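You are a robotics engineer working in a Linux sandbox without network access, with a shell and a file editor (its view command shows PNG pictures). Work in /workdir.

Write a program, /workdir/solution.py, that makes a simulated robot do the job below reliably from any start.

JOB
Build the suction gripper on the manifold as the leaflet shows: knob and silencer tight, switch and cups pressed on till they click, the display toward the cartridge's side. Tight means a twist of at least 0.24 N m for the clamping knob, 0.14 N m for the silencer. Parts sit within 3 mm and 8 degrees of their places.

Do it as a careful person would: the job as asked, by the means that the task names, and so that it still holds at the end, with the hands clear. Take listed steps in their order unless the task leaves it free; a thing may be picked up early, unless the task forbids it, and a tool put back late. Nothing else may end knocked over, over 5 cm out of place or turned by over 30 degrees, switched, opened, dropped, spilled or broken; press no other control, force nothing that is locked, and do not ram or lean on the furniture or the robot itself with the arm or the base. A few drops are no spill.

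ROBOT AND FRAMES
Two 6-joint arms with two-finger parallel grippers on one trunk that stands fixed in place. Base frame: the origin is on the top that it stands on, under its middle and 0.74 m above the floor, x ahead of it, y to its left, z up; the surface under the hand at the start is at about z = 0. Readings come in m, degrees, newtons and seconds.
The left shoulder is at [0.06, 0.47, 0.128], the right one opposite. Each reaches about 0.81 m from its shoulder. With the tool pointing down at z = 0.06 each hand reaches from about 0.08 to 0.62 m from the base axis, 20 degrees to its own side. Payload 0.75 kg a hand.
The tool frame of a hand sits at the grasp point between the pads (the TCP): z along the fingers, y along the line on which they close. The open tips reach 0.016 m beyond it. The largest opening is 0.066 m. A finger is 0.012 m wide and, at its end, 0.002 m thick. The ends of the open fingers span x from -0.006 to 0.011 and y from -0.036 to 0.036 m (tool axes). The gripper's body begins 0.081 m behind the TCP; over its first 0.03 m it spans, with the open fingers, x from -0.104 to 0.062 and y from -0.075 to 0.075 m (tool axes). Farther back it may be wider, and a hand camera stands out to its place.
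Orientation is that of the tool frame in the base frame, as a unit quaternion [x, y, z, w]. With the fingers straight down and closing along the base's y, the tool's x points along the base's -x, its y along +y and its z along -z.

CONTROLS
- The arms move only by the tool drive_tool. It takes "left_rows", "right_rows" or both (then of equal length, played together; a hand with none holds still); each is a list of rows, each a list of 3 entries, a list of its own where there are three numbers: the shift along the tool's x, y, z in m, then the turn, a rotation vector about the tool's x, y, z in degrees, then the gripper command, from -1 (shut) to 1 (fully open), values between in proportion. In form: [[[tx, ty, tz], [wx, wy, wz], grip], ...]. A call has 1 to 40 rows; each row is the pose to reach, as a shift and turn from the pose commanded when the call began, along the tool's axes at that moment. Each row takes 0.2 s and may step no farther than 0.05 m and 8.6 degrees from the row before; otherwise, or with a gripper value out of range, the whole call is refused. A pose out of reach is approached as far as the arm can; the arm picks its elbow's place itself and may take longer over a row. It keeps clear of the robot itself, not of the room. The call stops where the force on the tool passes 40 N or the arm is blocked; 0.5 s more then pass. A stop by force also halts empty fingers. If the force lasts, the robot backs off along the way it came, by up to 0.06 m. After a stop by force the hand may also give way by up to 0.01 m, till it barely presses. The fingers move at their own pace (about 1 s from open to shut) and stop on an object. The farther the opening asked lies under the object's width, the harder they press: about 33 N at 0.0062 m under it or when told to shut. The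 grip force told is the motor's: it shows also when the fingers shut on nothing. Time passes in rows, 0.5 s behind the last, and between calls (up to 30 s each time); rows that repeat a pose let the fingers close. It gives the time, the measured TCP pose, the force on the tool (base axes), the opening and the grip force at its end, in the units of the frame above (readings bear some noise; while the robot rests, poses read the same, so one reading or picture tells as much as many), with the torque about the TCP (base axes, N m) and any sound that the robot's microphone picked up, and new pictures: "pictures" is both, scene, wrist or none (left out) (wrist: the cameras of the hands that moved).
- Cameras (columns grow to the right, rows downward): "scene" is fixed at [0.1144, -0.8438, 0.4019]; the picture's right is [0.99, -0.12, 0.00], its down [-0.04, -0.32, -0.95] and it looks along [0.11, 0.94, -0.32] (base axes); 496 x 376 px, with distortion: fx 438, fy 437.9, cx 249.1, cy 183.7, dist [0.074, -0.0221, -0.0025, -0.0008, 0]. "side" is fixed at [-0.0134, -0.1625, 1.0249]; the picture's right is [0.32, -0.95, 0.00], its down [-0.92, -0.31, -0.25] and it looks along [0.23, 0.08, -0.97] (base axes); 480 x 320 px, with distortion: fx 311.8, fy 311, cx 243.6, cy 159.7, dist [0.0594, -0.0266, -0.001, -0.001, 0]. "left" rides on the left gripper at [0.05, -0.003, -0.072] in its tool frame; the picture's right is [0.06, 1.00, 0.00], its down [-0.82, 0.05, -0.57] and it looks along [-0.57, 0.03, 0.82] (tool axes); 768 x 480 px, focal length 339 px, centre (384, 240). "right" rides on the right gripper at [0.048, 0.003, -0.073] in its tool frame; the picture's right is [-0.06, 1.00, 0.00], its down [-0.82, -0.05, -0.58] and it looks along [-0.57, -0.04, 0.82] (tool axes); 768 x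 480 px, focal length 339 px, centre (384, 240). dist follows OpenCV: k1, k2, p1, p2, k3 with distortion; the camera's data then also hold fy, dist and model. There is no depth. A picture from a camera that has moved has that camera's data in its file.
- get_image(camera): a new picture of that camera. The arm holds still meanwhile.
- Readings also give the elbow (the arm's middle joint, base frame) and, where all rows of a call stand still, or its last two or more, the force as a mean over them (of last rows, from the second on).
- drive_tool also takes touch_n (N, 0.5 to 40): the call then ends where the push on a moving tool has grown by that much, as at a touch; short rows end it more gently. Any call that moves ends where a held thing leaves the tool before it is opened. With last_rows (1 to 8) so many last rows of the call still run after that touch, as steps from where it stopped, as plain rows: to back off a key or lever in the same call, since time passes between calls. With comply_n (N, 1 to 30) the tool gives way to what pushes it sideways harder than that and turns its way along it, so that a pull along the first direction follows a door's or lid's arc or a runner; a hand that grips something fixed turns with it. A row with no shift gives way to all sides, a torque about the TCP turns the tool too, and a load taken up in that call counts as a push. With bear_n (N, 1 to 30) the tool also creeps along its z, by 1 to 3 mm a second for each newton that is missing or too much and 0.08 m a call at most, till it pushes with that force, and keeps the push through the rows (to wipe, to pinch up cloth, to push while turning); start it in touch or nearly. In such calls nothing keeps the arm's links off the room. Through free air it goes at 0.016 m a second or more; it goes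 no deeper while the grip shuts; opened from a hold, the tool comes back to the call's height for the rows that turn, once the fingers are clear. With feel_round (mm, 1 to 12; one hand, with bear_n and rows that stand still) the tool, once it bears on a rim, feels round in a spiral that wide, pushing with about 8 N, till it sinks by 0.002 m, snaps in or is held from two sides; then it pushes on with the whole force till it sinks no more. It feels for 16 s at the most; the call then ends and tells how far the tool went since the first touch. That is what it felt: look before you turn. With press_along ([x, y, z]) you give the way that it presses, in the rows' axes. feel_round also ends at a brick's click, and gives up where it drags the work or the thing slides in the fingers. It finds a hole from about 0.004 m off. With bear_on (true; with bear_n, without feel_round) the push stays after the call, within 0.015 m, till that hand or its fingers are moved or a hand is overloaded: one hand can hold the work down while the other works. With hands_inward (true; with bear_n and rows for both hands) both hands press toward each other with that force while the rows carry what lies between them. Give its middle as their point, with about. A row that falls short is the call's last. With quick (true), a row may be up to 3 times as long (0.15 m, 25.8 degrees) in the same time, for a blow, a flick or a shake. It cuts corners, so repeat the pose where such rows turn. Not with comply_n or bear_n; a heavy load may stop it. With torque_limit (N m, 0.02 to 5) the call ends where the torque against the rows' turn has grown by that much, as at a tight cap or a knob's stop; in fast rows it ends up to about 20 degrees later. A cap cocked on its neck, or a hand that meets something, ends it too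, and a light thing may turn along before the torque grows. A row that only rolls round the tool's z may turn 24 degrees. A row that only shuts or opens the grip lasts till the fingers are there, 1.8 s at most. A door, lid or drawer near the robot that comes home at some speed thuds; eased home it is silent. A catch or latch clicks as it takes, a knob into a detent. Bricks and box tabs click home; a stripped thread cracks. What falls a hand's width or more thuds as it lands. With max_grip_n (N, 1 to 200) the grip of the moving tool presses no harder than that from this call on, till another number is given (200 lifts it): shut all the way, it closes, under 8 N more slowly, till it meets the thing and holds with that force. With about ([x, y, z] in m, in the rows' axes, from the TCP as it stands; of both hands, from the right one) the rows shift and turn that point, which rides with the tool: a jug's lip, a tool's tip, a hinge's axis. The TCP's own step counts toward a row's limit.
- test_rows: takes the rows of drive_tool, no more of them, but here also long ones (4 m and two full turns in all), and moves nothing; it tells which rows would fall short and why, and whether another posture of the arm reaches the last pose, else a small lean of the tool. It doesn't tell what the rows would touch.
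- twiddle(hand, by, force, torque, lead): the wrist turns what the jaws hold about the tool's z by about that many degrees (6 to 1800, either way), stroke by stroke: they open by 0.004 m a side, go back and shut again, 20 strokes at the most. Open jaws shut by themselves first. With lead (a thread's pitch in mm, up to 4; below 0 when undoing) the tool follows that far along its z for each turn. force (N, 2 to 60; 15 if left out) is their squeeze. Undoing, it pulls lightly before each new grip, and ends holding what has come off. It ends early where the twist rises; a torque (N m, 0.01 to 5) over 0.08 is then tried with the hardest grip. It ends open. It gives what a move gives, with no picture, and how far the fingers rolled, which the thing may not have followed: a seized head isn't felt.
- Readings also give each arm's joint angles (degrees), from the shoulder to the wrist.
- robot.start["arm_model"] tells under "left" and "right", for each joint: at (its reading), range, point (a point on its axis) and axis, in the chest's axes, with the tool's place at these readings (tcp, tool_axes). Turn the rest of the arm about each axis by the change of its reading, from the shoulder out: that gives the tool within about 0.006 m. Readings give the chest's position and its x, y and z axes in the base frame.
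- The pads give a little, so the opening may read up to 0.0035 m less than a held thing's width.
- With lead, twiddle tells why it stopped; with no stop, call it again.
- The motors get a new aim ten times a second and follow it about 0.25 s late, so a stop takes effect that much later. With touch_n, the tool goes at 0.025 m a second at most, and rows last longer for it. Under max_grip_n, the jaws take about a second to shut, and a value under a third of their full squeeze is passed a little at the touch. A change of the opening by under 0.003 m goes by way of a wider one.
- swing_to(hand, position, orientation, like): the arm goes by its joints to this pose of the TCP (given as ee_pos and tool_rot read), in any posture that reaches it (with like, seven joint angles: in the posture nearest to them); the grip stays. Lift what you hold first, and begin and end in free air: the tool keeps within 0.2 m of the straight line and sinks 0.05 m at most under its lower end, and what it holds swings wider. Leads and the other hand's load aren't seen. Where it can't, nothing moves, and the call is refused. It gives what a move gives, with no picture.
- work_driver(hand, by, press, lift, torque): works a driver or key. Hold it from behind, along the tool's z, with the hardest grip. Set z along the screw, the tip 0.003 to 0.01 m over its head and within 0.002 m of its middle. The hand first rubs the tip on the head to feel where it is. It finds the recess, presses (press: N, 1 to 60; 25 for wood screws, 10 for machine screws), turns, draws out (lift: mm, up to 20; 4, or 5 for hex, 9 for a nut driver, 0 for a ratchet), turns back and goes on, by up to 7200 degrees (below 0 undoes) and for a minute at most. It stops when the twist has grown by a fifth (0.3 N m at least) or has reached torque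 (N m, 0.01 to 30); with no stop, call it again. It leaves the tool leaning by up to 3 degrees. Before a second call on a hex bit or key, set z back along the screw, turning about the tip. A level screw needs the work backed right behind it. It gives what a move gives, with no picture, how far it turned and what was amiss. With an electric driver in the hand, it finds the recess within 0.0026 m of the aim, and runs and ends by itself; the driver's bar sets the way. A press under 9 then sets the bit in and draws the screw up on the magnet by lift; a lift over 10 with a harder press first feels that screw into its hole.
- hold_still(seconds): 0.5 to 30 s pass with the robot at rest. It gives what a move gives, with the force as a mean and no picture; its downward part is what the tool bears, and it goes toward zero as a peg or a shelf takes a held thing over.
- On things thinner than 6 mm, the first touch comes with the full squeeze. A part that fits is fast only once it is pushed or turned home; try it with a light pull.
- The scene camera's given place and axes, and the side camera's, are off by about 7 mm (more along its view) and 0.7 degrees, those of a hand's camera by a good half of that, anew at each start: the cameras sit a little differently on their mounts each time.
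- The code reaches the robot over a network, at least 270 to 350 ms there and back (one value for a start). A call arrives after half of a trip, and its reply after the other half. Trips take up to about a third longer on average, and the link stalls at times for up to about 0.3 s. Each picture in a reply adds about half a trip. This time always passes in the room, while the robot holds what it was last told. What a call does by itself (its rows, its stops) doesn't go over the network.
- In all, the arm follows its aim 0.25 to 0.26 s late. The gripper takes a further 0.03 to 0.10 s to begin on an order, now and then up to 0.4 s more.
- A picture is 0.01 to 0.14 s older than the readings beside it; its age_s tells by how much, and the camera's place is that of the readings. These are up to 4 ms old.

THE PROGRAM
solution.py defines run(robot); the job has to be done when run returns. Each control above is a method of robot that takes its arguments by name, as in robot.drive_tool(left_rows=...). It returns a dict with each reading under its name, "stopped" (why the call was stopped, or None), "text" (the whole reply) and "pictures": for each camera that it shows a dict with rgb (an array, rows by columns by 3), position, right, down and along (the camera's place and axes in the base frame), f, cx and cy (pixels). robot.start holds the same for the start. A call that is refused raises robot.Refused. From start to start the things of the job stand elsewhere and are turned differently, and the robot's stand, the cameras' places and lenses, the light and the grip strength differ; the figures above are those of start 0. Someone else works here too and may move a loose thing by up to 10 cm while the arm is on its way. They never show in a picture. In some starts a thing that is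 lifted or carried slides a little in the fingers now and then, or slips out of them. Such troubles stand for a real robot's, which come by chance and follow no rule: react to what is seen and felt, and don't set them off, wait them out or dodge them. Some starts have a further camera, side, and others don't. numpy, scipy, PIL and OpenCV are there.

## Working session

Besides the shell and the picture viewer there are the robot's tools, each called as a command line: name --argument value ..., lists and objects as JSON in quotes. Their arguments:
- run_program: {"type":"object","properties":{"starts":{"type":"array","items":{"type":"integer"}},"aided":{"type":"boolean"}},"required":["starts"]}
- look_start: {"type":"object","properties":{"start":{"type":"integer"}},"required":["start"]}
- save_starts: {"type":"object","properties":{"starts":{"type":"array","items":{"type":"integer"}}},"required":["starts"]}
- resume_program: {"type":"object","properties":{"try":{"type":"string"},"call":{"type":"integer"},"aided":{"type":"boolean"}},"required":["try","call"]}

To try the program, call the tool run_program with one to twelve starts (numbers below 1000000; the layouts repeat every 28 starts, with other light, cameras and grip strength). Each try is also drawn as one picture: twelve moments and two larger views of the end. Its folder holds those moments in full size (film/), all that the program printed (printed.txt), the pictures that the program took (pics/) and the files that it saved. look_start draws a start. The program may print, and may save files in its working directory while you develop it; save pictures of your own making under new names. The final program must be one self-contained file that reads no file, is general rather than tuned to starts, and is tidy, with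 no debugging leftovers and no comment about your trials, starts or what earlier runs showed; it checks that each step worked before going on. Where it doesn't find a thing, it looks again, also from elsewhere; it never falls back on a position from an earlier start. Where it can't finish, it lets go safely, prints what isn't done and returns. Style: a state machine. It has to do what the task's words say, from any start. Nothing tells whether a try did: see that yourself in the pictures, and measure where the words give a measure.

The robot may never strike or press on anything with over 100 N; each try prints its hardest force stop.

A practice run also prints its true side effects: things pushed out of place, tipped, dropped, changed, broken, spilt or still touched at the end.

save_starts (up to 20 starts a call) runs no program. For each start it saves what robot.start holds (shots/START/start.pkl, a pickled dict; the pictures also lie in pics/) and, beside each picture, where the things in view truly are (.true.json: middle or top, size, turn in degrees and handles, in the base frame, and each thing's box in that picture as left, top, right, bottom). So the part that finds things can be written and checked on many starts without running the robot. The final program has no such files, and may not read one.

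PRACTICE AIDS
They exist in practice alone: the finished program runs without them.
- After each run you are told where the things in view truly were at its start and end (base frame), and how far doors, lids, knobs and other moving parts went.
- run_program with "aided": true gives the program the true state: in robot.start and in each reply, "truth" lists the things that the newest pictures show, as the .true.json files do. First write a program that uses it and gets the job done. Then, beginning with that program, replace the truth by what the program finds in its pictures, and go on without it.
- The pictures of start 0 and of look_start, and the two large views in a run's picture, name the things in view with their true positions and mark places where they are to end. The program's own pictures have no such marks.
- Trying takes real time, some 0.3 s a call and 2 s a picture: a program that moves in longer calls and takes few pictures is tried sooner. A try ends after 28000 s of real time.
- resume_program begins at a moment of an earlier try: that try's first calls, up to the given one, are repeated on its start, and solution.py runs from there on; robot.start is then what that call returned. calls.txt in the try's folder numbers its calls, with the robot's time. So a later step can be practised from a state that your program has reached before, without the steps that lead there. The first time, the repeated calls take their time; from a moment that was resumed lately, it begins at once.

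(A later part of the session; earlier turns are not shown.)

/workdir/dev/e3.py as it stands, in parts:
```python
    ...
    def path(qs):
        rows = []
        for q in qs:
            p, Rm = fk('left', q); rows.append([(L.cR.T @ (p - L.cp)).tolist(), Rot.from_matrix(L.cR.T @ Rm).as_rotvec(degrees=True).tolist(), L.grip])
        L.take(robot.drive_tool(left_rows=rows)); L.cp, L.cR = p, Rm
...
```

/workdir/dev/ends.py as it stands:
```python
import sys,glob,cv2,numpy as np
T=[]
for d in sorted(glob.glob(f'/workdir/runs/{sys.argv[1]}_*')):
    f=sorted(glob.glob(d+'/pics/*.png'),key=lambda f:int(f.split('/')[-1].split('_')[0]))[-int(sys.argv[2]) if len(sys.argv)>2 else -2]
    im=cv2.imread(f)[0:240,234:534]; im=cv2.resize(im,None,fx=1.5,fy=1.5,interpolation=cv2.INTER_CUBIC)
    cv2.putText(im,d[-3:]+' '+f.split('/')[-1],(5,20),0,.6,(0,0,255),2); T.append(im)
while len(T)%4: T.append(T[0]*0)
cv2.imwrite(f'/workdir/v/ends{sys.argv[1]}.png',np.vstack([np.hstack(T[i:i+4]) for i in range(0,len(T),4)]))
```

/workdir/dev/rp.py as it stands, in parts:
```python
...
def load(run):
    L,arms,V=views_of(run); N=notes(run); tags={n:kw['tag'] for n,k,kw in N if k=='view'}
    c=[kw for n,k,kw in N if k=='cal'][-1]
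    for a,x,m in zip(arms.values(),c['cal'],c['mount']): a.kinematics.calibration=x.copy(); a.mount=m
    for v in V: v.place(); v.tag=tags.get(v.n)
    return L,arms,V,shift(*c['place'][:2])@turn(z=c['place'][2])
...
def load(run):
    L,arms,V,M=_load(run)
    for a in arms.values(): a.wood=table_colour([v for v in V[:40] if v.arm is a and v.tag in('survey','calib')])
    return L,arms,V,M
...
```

```bash
cd /workdir && cmp solution.py snap/final044.py && echo same && python3 dev/ends.py 044; ls runs/044_start299 runs/044_start299/film; cat runs/044_start299/printed.txt | head -40; wc -l solution.py
```

```text
same
runs/044_start299:
calls.txt
film
film.png
pics
printed.txt
solution.py

runs/044_start299/film:
00_0s.png
01_51s.png
02_87s.png
03_151s.png
04_275s.png
05_380s.png
06_582s.png
07_763s.png
08_948s.png
09_1168s.png
10_1364s.png
11_1659s.png
Setback: stopped in row 1 (left hand): the force on the tool passed its limit at 46 N (the readings are from after the stop); the commanded pose is now the measured one.
Setback: stopped in row 3 (left hand): the force on the tool passed its limit at 40 N (the readings are from after the stop); the commanded pose is now the measured one.
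Setback: stopped in row 11 (right hand): the held thing left the tool; the commanded pose is now the measured one.
Setback: the plunger is not where it was.
2033 solution.py
```

View /workdir/v/ends044.png

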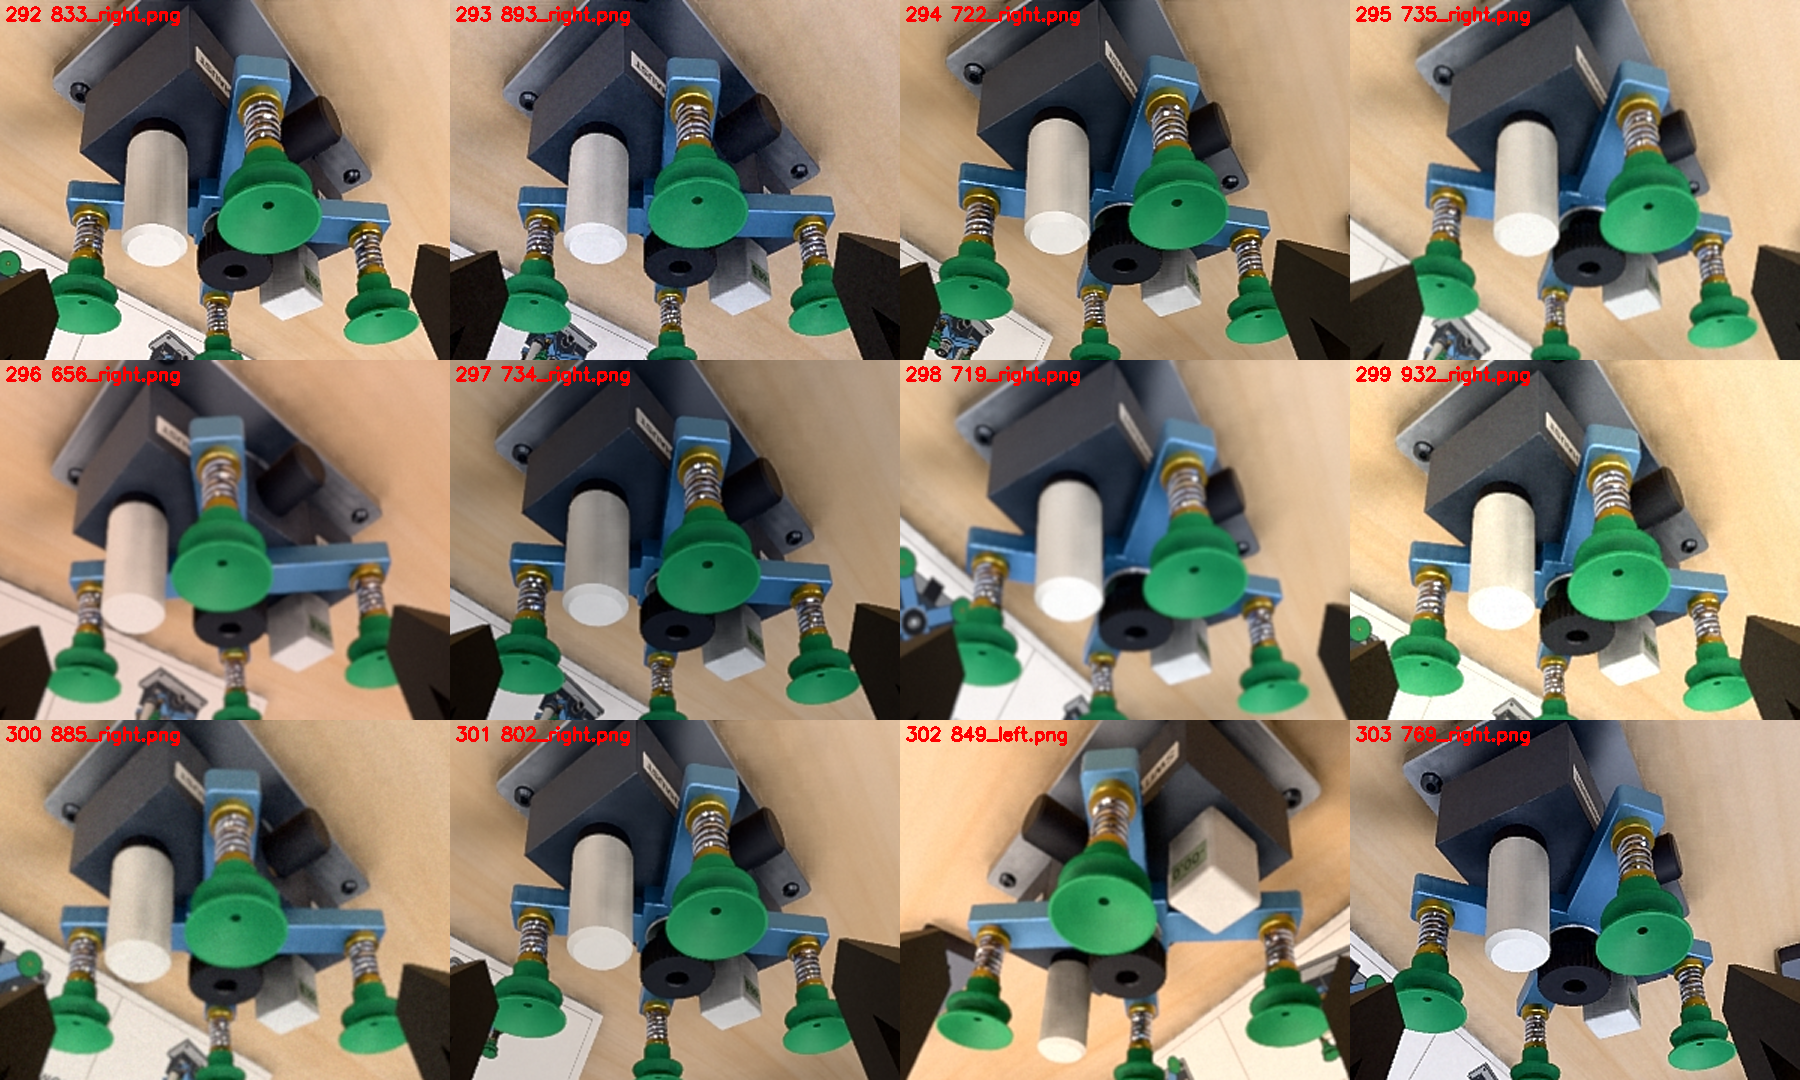

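View /workdir/runs/044_start299/film.png

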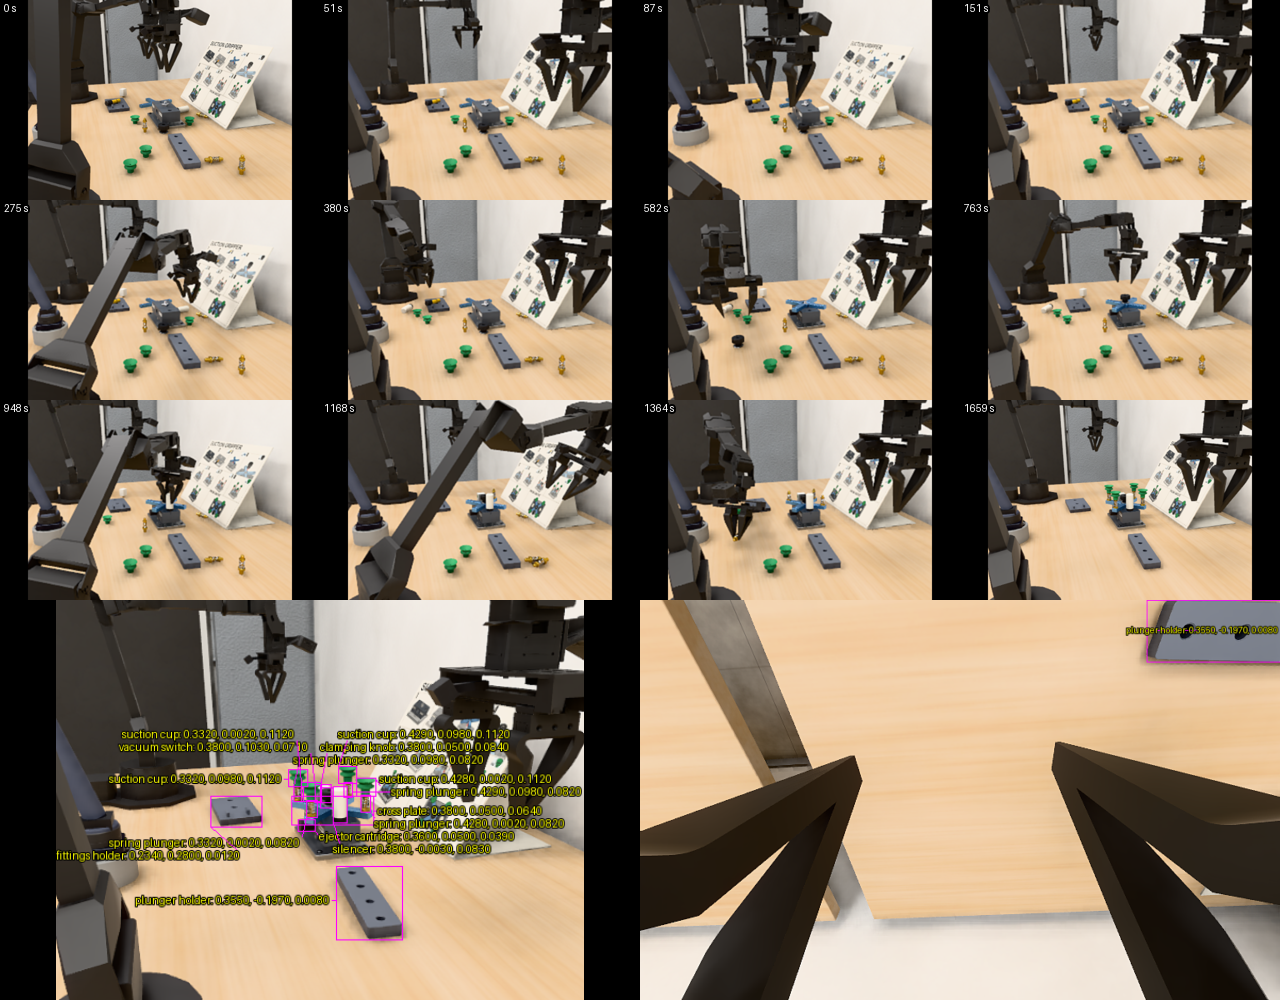

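```bash
cd /workdir; grep -n -i -E "stop|force" runs/044_start299/calls.txt | cut -c1-260 | head -20; wc -l runs/044_start299/calls.txt; head -70 runs/044_start299/calls.txt | cut -c1-200; ls runs/044_start299/pics | head -80 | tr '\n' ' '
```

```text
872 runs/044_start299/calls.txt
1 1.4 s drive_tool
2 2.5 s swing_to
3 5.4 s drive_tool
4 6.9 s drive_tool
5 7.9 s swing_to
6 10.4 s drive_tool
7 11.4 s drive_tool
8 16.8 s drive_tool
9 17.9 s drive_tool
10 18.9 s drive_tool
11 22.8 s drive_tool
12 23.8 s drive_tool
13 26.7 s drive_tool
14 27.8 s drive_tool
15 30.6 s drive_tool
16 31.6 s drive_tool
17 35.5 s drive_tool
18 36.5 s drive_tool
19 39.3 s drive_tool
20 40.3 s drive_tool
21 44.1 s drive_tool
22 45.2 s drive_tool
23 47.2 s drive_tool
24 48.2 s drive_tool
25 50.5 s drive_tool
26 51.6 s drive_tool
27 55.3 s drive_tool
28 56.8 s drive_tool
29 57.8 s swing_to
30 61.4 s drive_tool
31 62.5 s drive_tool
32 67.8 s drive_tool
33 68.9 s drive_tool
34 69.9 s drive_tool
35 73.8 s drive_tool
36 74.8 s drive_tool
37 77.6 s drive_tool
38 78.6 s drive_tool
39 81.5 s drive_tool
40 82.6 s drive_tool
41 86.4 s drive_tool
42 87.4 s drive_tool
43 90.2 s drive_tool
44 91.2 s drive_tool
45 95.1 s drive_tool
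46 96.2 s drive_tool
47 98.2 s drive_tool
48 99.2 s drive_tool
49 101.5 s drive_tool
50 102.6 s drive_tool
51 106.3 s drive_tool
52 107.3 s swing_to
53 111.6 s drive_tool
54 112.6 s drive_tool
55 116.1 s drive_tool
56 117.1 s drive_tool
57 120.6 s drive_tool
58 121.6 s drive_tool
59 125.9 s drive_tool
60 127.0 s drive_tool
61 130.3 s drive_tool
62 131.3 s drive_tool
63 134.6 s drive_tool
64 135.6 s drive_tool
65 138.5 s drive_tool
66 139.6 s drive_tool
67 143.1 s drive_tool
68 144.1 s drive_tool
69 149.5 s drive_tool
70 151.3 s drive_tool
000_left.json 000_left.png 000_right.json 000_right.png 000_scene.json 000_scene.png 000_side.json 000_side.png 008_left.json 008_left.png 013_left.json 013_left.png 016_left.json 016_left.png 018_left.json 018_left.png 021_left.json 021_left.png 023_left.json 023_left.png 026_left.json 026_left.png 029_left.json 029_left.png 031_left.json 031_left.png 034_left.json 034_left.png 040_right.json 040_right.png 045_right.json 045_right.png 048_right.json 048_right.png 050_right.json 050_right.png 053_right.json 053_right.png 055_right.json 055_right.png 058_right.json 058_right.png 061_right.json 061_right.png 063_right.json 063_right.png 066_right.json 066_right.png 071_right.json 071_right.png 074_right.json 074_right.png 076_right.json 076_right.png 079_right.json 079_right.png 081_right.json 081_right.png 084_right.json 084_right.png 086_right.json 086_right.png 089_right.json 089_right.png 096_left.json 096_left.png 099_left.json 099_left.png 101_left.json 101_left.png 104_left.json 104_left.png 106_left.json 106_left.png 109_left.json 109_left.png 111_left.json 111_left.png 113_left.json 113_left.png 
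```

```bash
cd /workdir; ls src dev; wc -l src/*; python3 - <<'E'
import json,glob,os
for f in sorted(glob.glob('runs/044_start299/pics/*_left.json')):
    d=json.load(open(f))
    p=d.get('position')
    if p and p[1]>0.17 and p[2]<0.22: print(os.path.basename(f),[round(x,3) for x in p], d.get('time'))
print(d)
E
```

```text
dev:
a3.py
ba0.py
bias.py
build.py
chaos.py
close.pkl
common.py
creep.py
e1.py
e2.py
e3.py
e4.py
ed.py
ef.py
ends.py
fing.py
flip.py
fr.py
frc.py
harness.py
held.py
ins.py
kin.py
kin2.py
mf.py
mviews.pkl
prof.py
rep.py
rp.py
sb.py
sheet.py
sol.py
sol_old.py
stress.py
t1.py
t10.py
t11.py
t12.py
t13.py
t14.py
t15.py
t16.py
t17.py
t18.py
t19.py
t2.py
t20.py
t21.py
t22.py
t23.py
t24.py
t25.py
t26.py
t27.py
t28.py
t29.py
t3.py
t30.py
t31.py
t32.py
t33.py
t34.py
t35.py
t36.py
t37.py
t38.py
t39.py
t4.py
t40.py
t41.py
t42.py
t43.py
t44.py
t45.py
t46.py
t47.py
t48.py
t49.py
t5.py
t50.py
t6.py
t60.py
t61.py
t62.py
t63.py
t64.py
t65.py
t66.py
t67.py
t68.py
t7.py
t8.py
t9.py
tr.py
x_body.py
x_body2.py
x_drop.py
x_knob.py
x_lib.py
x_noise.py
x_torque.py

src:
p0_head.py
p1_geom.py
p2_shapes.py
p3_kin.py
p4_view.py
p5_arm.py
p6_scene.py
p7_plan.py
p8_job.py
    13 src/p0_head.py
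    77 src/p1_geom.py
   246 src/p2_shapes.py
   124 src/p3_kin.py
   381 src/p4_view.py
   209 src/p5_arm.py
   264 src/p6_scene.py
   248 src/p7_plan.py
   499 src/p8_job.py
  2061 total
096_left.json [0.266, 0.188, 0.198] None
104_left.json [0.399, 0.224, 0.18] None
134_left.json [0.127, 0.212, 0.122] None
143_left.json [0.126, 0.211, 0.165] None
196_left.json [0.129, 0.295, 0.109] None
205_left.json [0.13, 0.294, 0.151] None
210_left.json [0.127, 0.204, 0.167] None
214_left.json [0.142, 0.214, 0.11] None
216_left.json [0.143, 0.215, 0.094] None
231_left.json [0.128, 0.205, 0.166] None
234_left.json [0.146, 0.211, 0.111] None
236_left.json [0.146, 0.211, 0.092] None
239_left.json [0.146, 0.211, 0.09] None
275_left.json [0.387, 0.286, 0.164] None
278_left.json [0.388, 0.279, 0.099] None
280_left.json [0.389, 0.279, 0.088] None
284_left.json [0.388, 0.28, 0.084] None
441_left.json [0.079, 0.204, 0.171] None
444_left.json [0.094, 0.233, 0.132] None
446_left.json [0.095, 0.233, 0.106] None
449_left.json [0.096, 0.235, 0.103] None
556_left.json [0.194, 0.275, 0.194] None
558_left.json [0.386, 0.29, 0.194] None
563_left.json [0.316, 0.391, 0.187] None
566_left.json [0.317, 0.392, 0.138] None
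568_left.json [0.316, 0.392, 0.111] None
571_left.json [0.317, 0.392, 0.107] None
818_left.json [0.124, 0.23, 0.17] None
821_left.json [0.127, 0.223, 0.111] None
823_left.json [0.127, 0.224, 0.095] None
826_left.json [0.127, 0.224, 0.092] None
{'position': [0.3885, 0.1295, 0.2578], 'right': [0.6237, 0.7813, -0.024], 'down': [0.5922, -0.4522, 0.667], 'along': [0.5102, -0.4302, -0.7448], 'f': 339.4, 'cx': 384.0, 'cy': 240.0, 'age_s': 0.075}
```

```bash
cd /workdir && cat src/p8_job.py
```

```text
# ---------------------------------------------------------------- the state machine


class Job:
    """Each state is a method that does one step, checks it, and returns the next state."""

    SURVEY = ((540, 50, -90), (460, 70, 45), (300, 70, -45), (180, 120, -45), (180, 80, 45),
              (160, 30, 0), (220, 20, -45), (420, 20, 45), (380, 10, 45), (380, -10, 90))
    ROUND_MANIFOLD = ((230, 0, 30), (200, -60, 10), (190, -120, 0), (210, -45, 35), (190, 0, 0),
                      (210, 45, 35), (190, 60, 5), (190, 120, 0))
    ROUND_SWITCH = [(230, yaw, 25) for yaw in (0, 70, 140, 105, -70, -105, -140)]
    PATIENCE, TWIST_ALLOWANCE, DITHER = 7, 0.14, (0, 0, -1.4, 1.4)

    def __init__(self, robot):
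        self.robot = robot
        self.arms = [Arm(robot, side) for side in MIRROR]
        self.scene = Scene(self.arms)
        self.planner = Planner(self.arms, self.scene)
        self.arm, self.move, self.lost, self.views = None, None, None, []
        self.surveys = self.setbacks = self.moves = 0

    def run(self):
        state = self.survey
        state = getattr(self, 'first', state)  #dbg
        while state:
            checkpoint(self, state)  #dbg
            try:
                state = state()
            except (Setback, self.robot.Refused) as setback:
                print(f"Setback: {setback}.")
                say('SETBACK', setback)  #dbg
                self.setbacks += 1
                state = self.recover if self.setbacks < 2 * self.PATIENCE else None
        for kind, number in self.scene.open_seats():
            print(f"Not done: {kind.name} {number + 1} of {len(kind.seats)} is not mounted.")

    # -- looking round

    def use(self, arm):
        """Makes an arm the working one, and parks the other on its own side."""
        if self.arm is not arm:
            other = self.arms[1 - self.arms.index(arm)]
            other.travel(self.overhead(other, 300, 0))
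        self.arm, arm.command_known = arm, False

    def overhead(self, arm, radius, azimuth, yaw=0):
        kinematics = arm.kinematics
        x, y, _ = kinematics.shoulder + heading(kinematics.sign * azimuth) * radius
        return kinematics.within_reach(tool_pose((x, y, 230), kinematics.sign * (azimuth + yaw)))

    def look_at(self, target, viewpoints):
        """Yields pictures of a target, clear of the fingers, from the viewpoints in reach."""
        kinematics = self.arm.kinematics
        azimuth = bearing(target - kinematics.shoulder)
        terrain, hand = Terrain(self.scene, self.scene.solids()), np.concatenate(hand_points(OPEN))
        for distance, yaw, pitch in viewpoints:
            pose = (tool_pose(target, azimuth + yaw, pitch) @ turn(y=-22) @ shift(z=-distance)
                    @ turn(y=22) @ shift(-48, 0, 73))
            for lean in range(0, 60, 2):
                leaned = turned_about(pose, target, -lean * heading(azimuth + 90))
                leaned[2, 3] = max(leaned[2, 3], 150)
                if (kinematics.margin(leaned) > 1 and leaned[2, 2] < -0.7
                        and terrain.crowding(leaned[None], hand) == 0):
                    self.arm.travel(leaned)
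                    yield self.arm.look()
                    break

    def survey(self):
        """Both hands take pictures of the whole table, from other angles at each new try."""
        self.views = []
        for arm in self.arms:
            self.use(arm)
            arm.gap = OPEN
            for radius, azimuth, yaw in self.SURVEY:
                arm.travel(self.overhead(arm, radius, azimuth, wrap(yaw + 80 * self.surveys, 240)))
                self.views.append(arm.look())
                note('view', tag='survey')  #dbg
        self.surveys += 1
        return self.search if self.arm.wood is not None else self.calibrate

    def calibrate(self):
        scene, calibration = self.scene, self.scene.calibration
        for arm in self.arms:
            fits = {view: fit_fingers(view) for view in self.views if view.arm is arm}
            calibration.add_fingers(*max(fits.items(), key=lambda item: item[1].quality))
        calibration.solve()
        for view in self.views:
            view.place()
            if fit := spot_manifold(view):
                calibration.add_manifold(view, fit)
        say('spotted', [s[0].side for s in calibration.sightings])  #dbg
        if not calibration.sightings:
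            return self.survey if self.surveys < 3 else self.finish
        calibration.solve()
        for arm in reversed(self.arms):
            self.use(arm)
            for view in self.look_at(apply(scene.manifold, Z_AXIS * TOP), self.ROUND_MANIFOLD):
                note('view', tag='calib')  #dbg
                self.views.append(view)
                fit = fit_manifold(view, scene.manifold, reaches=(14, 10, 6, 4, 3, 2.5))
                if fit.quality > 0.62 or (fit := spot_manifold(view)):
                    calibration.add_manifold(view, fit)
                    calibration.solve()
        say('calibrated', [s[0].side[0] for s in calibration.sightings], calibration.place, np.array([length(m) for m, _ in calibration.equations()]).round(1))  #dbg
        note('cal', place=calibration.place, cal=[a.kinematics.calibration for a in self.arms], mount=[a.mount for a in self.arms])  #dbg
        for view in self.views:
            view.place()
        for arm in self.arms:
            arm.wood = table_colour([view for view in self.views if view.arm is arm])
        scene.map_borders(self.views)
        return self.search

    def search(self):
        self.scene.recheck(self.views)
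        self.scene.search(self.views)
        self.scene.search_seat(self.views)
        self.scene.map_clutter(self.views)
        TRUE_COMPARE(self.scene)  #dbg
        if not self.scene.missing():
            self.surveys = 0
        return self.choose

    def look_near(self):
        """Looks for a lost thing round the place where it last was."""
        place, self.lost = self.lost.middle * (1, 1, 0), None
        views = list(self.look_at(place, [(300, yaw, 0) for yaw in (-130, -45, 45, 130)]))
        self.scene.recheck(views)
        self.scene.search(views)
        self.scene.search_seat(views)
        self.scene.search(views, TOP)
        TRUE_COMPARE(self.scene)  #dbg
        return self.choose

    def inspect(self):
        """Looks at the switch from the side until its display shows; failing that, moves it."""
        switch, views = self.scene.loose(SWITCH)[0], []
        self.use(min(self.arms, key=lambda arm: length(arm.kinematics.shoulder - switch.middle)))
        for view in self.look_at(switch.middle, self.ROUND_SWITCH):
            if self.scene.sight(switch, [view], 12):
                views.append(view)
                self.scene.find_display(switch, views)
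                if switch.side_known and len(views) > 1:
                    return self.choose
        switch.side_known = False
        self.move = views and self.planner.next_move(switch, 0, may_mount=False)
        if not self.move:
            self.forget(switch, "did not show its display")
        return self.reach

    def choose(self):
        """Plans the next move, in the order of the leaflet."""
        scene, planner, self.move = self.scene, self.planner, None
        if not scene.open_seats():
            return self.review
        kind, number = scene.open_seats()[0]
        if self.setbacks < self.PATIENCE and scene.missing():
            if self.surveys < (2 if scene.loose(kind) else 4):
                return self.survey
        if self.setbacks >= self.PATIENCE or self.moves > 70 or not scene.loose(kind):
            return self.finish
        if not all(thing.side_known for thing in scene.loose(kind)):
            return self.inspect
        clearings = (planner.next_move(thing, 0, may_mount=False) for thing in scene.loose()
                     if thing.kind is not kind and not scene.mounted(CROSS, 0)
                     and planner.in_the_way(thing))
        moves = (planner.next_move(thing, number) for thing in scene.loose(kind))
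        self.move = next(filter(None, clearings), None) or min(
            filter(None, moves), key=lambda move: (not move.is_begun, move.cost), default=None)
        if not self.move:
            self.forget(scene.loose(kind)[0], "lies where no hand can take it")
        say('PLAN', self.move.thing.kind.name, self.move.arm.side, 'seat', self.move.seat, 'cost', self.move.cost, np.array(self.move.info), 'from', self.move.thing.middle, 'to', self.move.goal[:3, 3])  #dbg
        return self.reach

    # -- picking and carrying

    def sighted(self, reach):
        """Looks at the thing that is to be picked; forgets it if it is no longer there."""
        if not self.scene.sight(self.move.thing, [self.arm.look()], reach):
            self.forget(self.move.thing, "is not where it was")

    def reach(self):
        move, arm = self.move, self.move.arm
        self.use(arm)
        self.moves += 1
        arm.gap, move.aside = OPEN, self.planner.way_aside(move)
        move.aside.any() and say('ASIDE', move.kind.name, move.aside)  #dbg
        arm.travel(self.planner.way_in(move))
        self.sighted(16)
        arm.grip(move.width + Stance.PLAY)
        arm.glide(move.hover_pose)
        self.sighted(8)
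        arm.steer(move.pinch, apply(move.hover_pose, move.pinch), (2, 2, 4))
        return self.grasp

    def grasp(self):
        move, arm, thing = self.move, self.arm, self.move.thing
        if move.aside.any():
            arm.glide(shift(*move.aside[:2], 3) @ move.grasp_pose, 10)
        arm.glide(shift(z=3) @ move.grasp_pose, 10)
        self.sighted(5)
        arm.steer(move.pinch, apply(move.grasp_pose, move.pinch), (0.9, 0.9, 1.3))
        move.origin = thing.pose @ move.spin
        move.held = inverse(arm.pose) @ move.origin
        if not move.by_ends:
            squaring = rotation_between(move.held[:3, 2], move.held[:3, 2] * (1, 0, 1))
            move.held = shift(y=-move.pinch[1]) @ turned_about(move.held, move.pinch, squaring)
        arm.heard = ""
        arm.grip(0, max_grip_n=200)
        say('gripped', arm.opening, move.width)  #dbg
        if not (-11 if move.by_ends else -4.5) < arm.opening - move.width < 1:
            raise Setback(f"the fingers did not close well on the {move.kind.name}")
        move.holding = True
        if move.is_begun:
            self.aim()
            return self.tighten if move.kind.torque else self.insert
        self.find_held(arm.look())
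        self.draw_out()
        return self.carry

    def find_held(self, view):
        """Sees how the part sits in the fingers, in which it may have slid; False if it can't."""
        move = self.move
        if view.opening < move.width / 2:
            raise Setback(f"the {move.kind.name} slipped out of the fingers")
        fit = fit_held(view, move.kind, view.tool @ move.held)
        say('held', fit.quality, fit.count, to_twist(shift(*-move.pinch) @ inverse(view.tool) @ fit.pose @ inverse(move.held) @ shift(*move.pinch)), 'open', view.opening)  #dbg
        note('view', tag='held', things=[(move.kind.name, fit.pose)], prior=view.tool @ move.held)  #dbg
        if fit.quality > 0.4:
            move.held = inverse(view.tool) @ fit.pose
        move.thing.pose = view.tool @ move.held
        TRUE_REPORT(self.scene, move.thing)  #dbg
        move.best_fit = max(move.best_fit, fit.quality)
        return fit.quality >= min(move.best_fit / 2, 0.4)

    def draw_out(self):
        """Brings the hand out the way it came, if it has reached in under the build."""
        move, arm = self.move, self.arm
        if move.aside.any() and length(arm.pose[:3, 3] - move.grasp_pose[:3, 3]) < 15:
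            arm.glide(shift(z=10) @ arm.pose, 6)
            arm.glide(shift(*move.aside) @ arm.pose, 8)
            move.origin, move.aside = shift(*move.aside) @ move.origin, np.zeros(3)

    def carry(self):
        move, arm = self.move, self.arm
        arm.glide(shift(z=25) @ arm.pose, 10)
        arm.travel(move.tool_at(move.depth + 25))
        return self.set_down if move.seat is None else self.align

    def set_down(self):
        move, arm = self.move, self.arm
        self.find_held(arm.look())
        arm.glide(move.tool_at(5), 8)
        arm.steer(move.foot, move.goal[:3, 3] - Z_AXIS * 0.7, (5, 5, 0.9), tries=3)
        move.thing.pose = shift(*(apply(arm.pose, move.foot) - move.goal[:3, 3])[:2]) @ move.goal
        return self.release

    # -- mounting

    def aim(self):
        """Sees the held part and its seat in one picture."""
        move, view = self.move, self.arm.look()
        if not self.find_held(view):
            move.tries += 1
            raise Setback(f"the {move.kind.name} has turned in the fingers")
        seat = self.scene.see_seat(move.kind, move.seat, view)
        spin = bearing((inverse(seat) @ move.goal)[:3, 0])
        move.goal = seat @ turn(z=spin if move.kind.is_round else 90 * round(spin / 90))

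    def align(self):
        """Brings the held part in line with its seat, just short of touching it."""
        move, arm, way = self.move, self.arm, abs(self.move.way)
        self.aim()
        arm.glide(move.tool_at(move.depth + 8), 6)
        arm.steer(move.foot, apply(move.goal, Z_AXIS * (move.depth + 7)), 1.2 + 1.5 * way)
        self.aim()
        least_sure = unit(np.cross(arm.pose[:3, 1], move.way))
        target = apply(move.goal, Z_AXIS * (move.depth + 3.5))
        target += least_sure * self.DITHER[move.tries]
        for tolerance in (0.9, 1.2, 2):
            arm.steer(move.foot, target, 0.5 + 1.2 * way, tries=12, until=self.on_thread)
            arm.relax()
            self.report('aligned')  #dbg
            miss = (target - apply(arm.pose, move.foot)) * (1 - way)
            if length(miss) < tolerance or self.on_thread():
                return self.insert
        raise Setback(f"the {move.kind.name} did not come in line with its seat")
    def report(self, text):  #dbg
        say(text, to_twist(inverse(self.move.goal) @ self.arm.pose @ self.move.held), 'F', self.arm.force, 'open', self.arm.opening)  #dbg

    def offset(self):
        """Where the held part's foot is, seen from its seat."""
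        return apply(inverse(self.move.goal) @ self.arm.pose, self.move.foot)

    def height(self):
        """How far the held part is from its seat, along its way in."""
        return self.offset()[2]

    def on_thread(self):
        """Whether the held part has a thread and has dipped into its mate."""
        return self.move.kind.torque and self.height() < self.move.depth - 0.8

    def push(self, distance, force, rows=3):
        """Sends the held part on toward its seat, and adds a force to that."""
        arm, foot, way = self.arm, self.move.foot, -self.move.goal[:3, 2]
        change = arm.step_for(way * distance, foot) + arm.strain_for(way * force, foot)
        arm.ramp(change, rows)
        self.report('pushed %.1f %.1f' % (distance, force))  #dbg

    def wiggle(self, force):
        """Pushes the part's foot round to all sides, so that it slips off a rim."""
        move, arm = self.move, self.arm
        ways = heading(np.arange(10) * 45.0) @ move.goal[:3, :3].T
        strains = [arm.strain_for(way * force, move.foot) for way in ways]
        arm.drive([*(arm.command + strains), arm.command])
        self.report('wiggled')  #dbg

    def insert(self):
        """Sets the part into the mouth of its seat, with a light push."""
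        kind = self.move.kind
        entered = kind.depth - (0.8 if kind.torque else 3.5)
        self.push(max(0, self.height() - kind.depth + 6), 2, 3)
        for force in (2.5, 4, 5.5):
            if self.height() > entered and "snap" not in self.arm.heard:
                self.wiggle(force)
        if self.height() > entered + 1 and "snap" not in self.arm.heard:
            raise Setback(f"the {kind.name} did not find its way in")
        if kind.torque and length(self.offset()[:2]) > 2.5 + self.move.tries:
            raise Setback(f"the {kind.name} sits beside its thread")
        return self.screw if kind.torque else self.slide if kind is CARTRIDGE else self.press

    def slide(self):
        """Slides the cartridge along its bore, shaking it free where it jams.

        Its depth is known only roughly while it is held, so a firm stop near the end is the end.
        """
        move, arm, jams = self.move, self.arm, 0
        while (before := self.height()) > 4 + 1.5 * jams:
            target = move.tool_at(max(0, before - 12))
            change = arm.kinematics.readings_for(target) - arm.kinematics.readings_for(arm.pose)
            arm.ramp(change * (0.5 if jams else 1), 3)
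            self.report('slid')  #dbg
            if self.height() > before - 2:
                self.wiggle(5)
            jams = jams + 1 if self.height() > before - 2 else 0
            if jams > 3:
                raise Setback("the cartridge jammed in its bore")
        return self.press

    def press(self):
        """Presses the part home, harder step by step, and checks how deep it sits."""
        arm, kind = self.arm, self.move.kind
        if kind is not CARTRIDGE:
            self.push(kind.depth - 6, 0, 2)
        for _ in range(round(kind.force / 5)):
            if "snap" in arm.heard:
                break
            self.push(0, 5, 2)
            if "snap" not in arm.heard and (kind.clicks or self.height() > 2):
                self.wiggle(3)
        stands_out = kind.force and self.height() > max(4, kind.depth / 5)
        if "snap" not in arm.heard if kind.clicks else stands_out:
            raise Setback(f"the {kind.name} did not go home")
        return self.release

    def screw(self):
        """Turns the part by one stroke, a short one if the wrist's axis is not the screw's."""
        move, arm = self.move, self.arm
        if move.turned > 2100:
            raise Setback(f"the {move.kind.name} did not get tight")
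        in_line = angle_between(-arm.pose[:3, 2], move.way) < 4 and abs(move.pinch[0]) < 3
        stroke = min(280 if in_line else 100 if move.turned else 45, 140 - arm.rolled)
        arm.relax(-1.5 * move.way)
        snug = arm.roll(stroke, 8, torque_limit=0.12)
        self.regrip(-105 if snug else -140)
        move.turned += max(stroke, 45)
        return self.tighten if snug else self.screw

    def regrip(self, roll):
        """Lets go of a part on its thread, rolls the wrist back and takes it on its axis."""
        move, arm, kind = self.move, self.arm, self.move.kind
        arm.grip(move.width + Stance.PLAY)
        arm.roll(roll - arm.rolled, 23)
        move.held, target = inverse(kind.grasps[kind.pitches == 0][0]), kind.pinch + Z_AXIS * 2
        if not move.turned or arm.joints[2] < STEADY_ELBOW - 3:
            upright = turn(*rotation_between(-arm.pose[:3, 2], move.way)) @ arm.pose
            arm.glide(shift(*apply(move.goal, target) - apply(upright, move.pinch)) @ upright)
        arm.steer(move.pinch, apply(move.goal, target), (0.9, 0.9, 2.2))
        arm.grip(0)
        say('  regrip', arm.opening, angle_between(-arm.pose[:3, 2], move.way))  #dbg
        if arm.opening < move.width - 6:
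            raise Setback(f"the {kind.name} has left its thread")

    def tighten(self):
        """Turns on in small steps till the wrist shows the twist and an allowance for friction."""
        arm, twists = self.arm, [0.0, 0.0]
        arm.relax()
        _S['log'].truth and (arm.look(), say('YAW', [t['yaw'] for t in true_things(self.move.kind.name)]))  #dbg
        for _ in range(18):
            arm.roll(2.5, 3)
            twists.append(arm.twist)
            if np.mean(twists[-3:]) > self.move.kind.torque + self.TWIST_ALLOWANCE:
                say('TIGHT', self.move.kind.name, np.array(twists), self.move.turned)  #dbg
                return self.release
            if len(twists) > 8 and np.mean(twists[-6:]) < 0.11:
                break
        return self.screw

    def release(self):
        move, arm, thing = self.move, self.arm, self.move.thing
        if move.seat is not None:
            thing.seat, thing.pose = move.seat, self.scene.seat(move.kind, move.seat)
        move.holding = False
        arm.relax()
        self.report('eased')  #dbg
        arm.grip(move.width + Stance.PLAY)
        self.report('let go')  #dbg
        arm.glide(shift(z=65) @ arm.pose)
        return self.check

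    def check(self):
        """Looks whether the part has stayed where it was put, in doubt from more sides."""
        thing = self.move.thing
        self.arm.grip(OPEN)
        if self.move.may_topple:
            self.scene.things.remove(thing)
            self.lost = thing
            return self.look_near
        if thing.seat is None:
            self.sighted(12)
        else:
            view = self.arm.look()
            if self.scene.mounted(CROSS, 0):
                self.scene.see_cross(view)
            if not self.scene.seat_shows(thing, view):
                self.verify([thing])
            self.setbacks = 0
        TRUE_REPORT(self.scene, thing)  #dbg
        return self.choose

    def verify(self, things):
        """Looks at the build from several sides, and forgets a part that is not in its seat."""
        top, verdicts = apply(self.scene.manifold, Z_AXIS * 80), []
        for view in self.look_at(top, [(260, yaw, 30) for yaw in (-50, 0, 50)]):
            verdicts.append([self.scene.seat_shows(thing, view) for thing in things])
        for thing, verdict in zip(things, zip(*verdicts)):
            if False in verdict and True not in verdict:
                self.forget(thing, "is not in its seat")

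    # -- setbacks and the end

    def forget(self, thing, reason):
        self.scene.things.remove(thing)
        self.lost = thing
        raise Setback(f"the {thing.kind.name} {reason}")

    def recover(self):
        """Tries again with a part that is still held; else lifts the empty hand clear."""
        move, arm = self.move, self.arm
        arm.grip(arm.gap)
        if move and move.holding and arm.gap == 0 and arm.opening > 4 and move.tries < 6:
            move.tries += 1
            return self.back_out
        if move and move.holding:
            move.thing.pose, move.holding, self.lost = arm.pose @ move.held, False, move.thing
            self.scene.things.remove(move.thing)
        elif move and move.thing.seat is None:
            self.scene.failures.append(move.grasp_pose)
        arm.grip(max(arm.opening, move.width + Stance.PLAY if move else OPEN))
        arm.travel(shift(z=max(0, CLEAR - arm.pose[2, 3])) @ arm.pose)
        arm.gap = OPEN
        return self.look_near if self.lost else self.choose

    def back_out(self):
        """Draws the part off its seat, for a new try or to put it back, unless its thread holds."""
        move, arm = self.move, self.arm
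        move.turned = 0
        if length(apply(arm.pose, move.foot) - move.goal[:3, 3]) < move.depth + 20:
            if move.kind.torque and move.seat is not None:
                arm.steer(move.foot, apply(move.goal, Z_AXIS * (move.depth + 6)), 2.5, tries=4)
                self.find_held(arm.look())
                if self.height() < move.depth:
                    self.regrip(-140)
                    return self.screw
            arm.glide(shift(*move.way * (move.depth + 15 - self.height())) @ arm.pose, 8)
        if move.tries >= len(self.DITHER) and move.goal is not move.origin:
            self.scene.failures.append(move.tool_at(0))
            move.goal, move.seat = move.origin, None
        return self.carry

    def review(self):
        self.verify(self.scene.things)
        return self.finish

    def finish(self):
        self.arm.travel(self.overhead(self.arm, 300, 0))


def run(robot):
    Job(robot).run()
```

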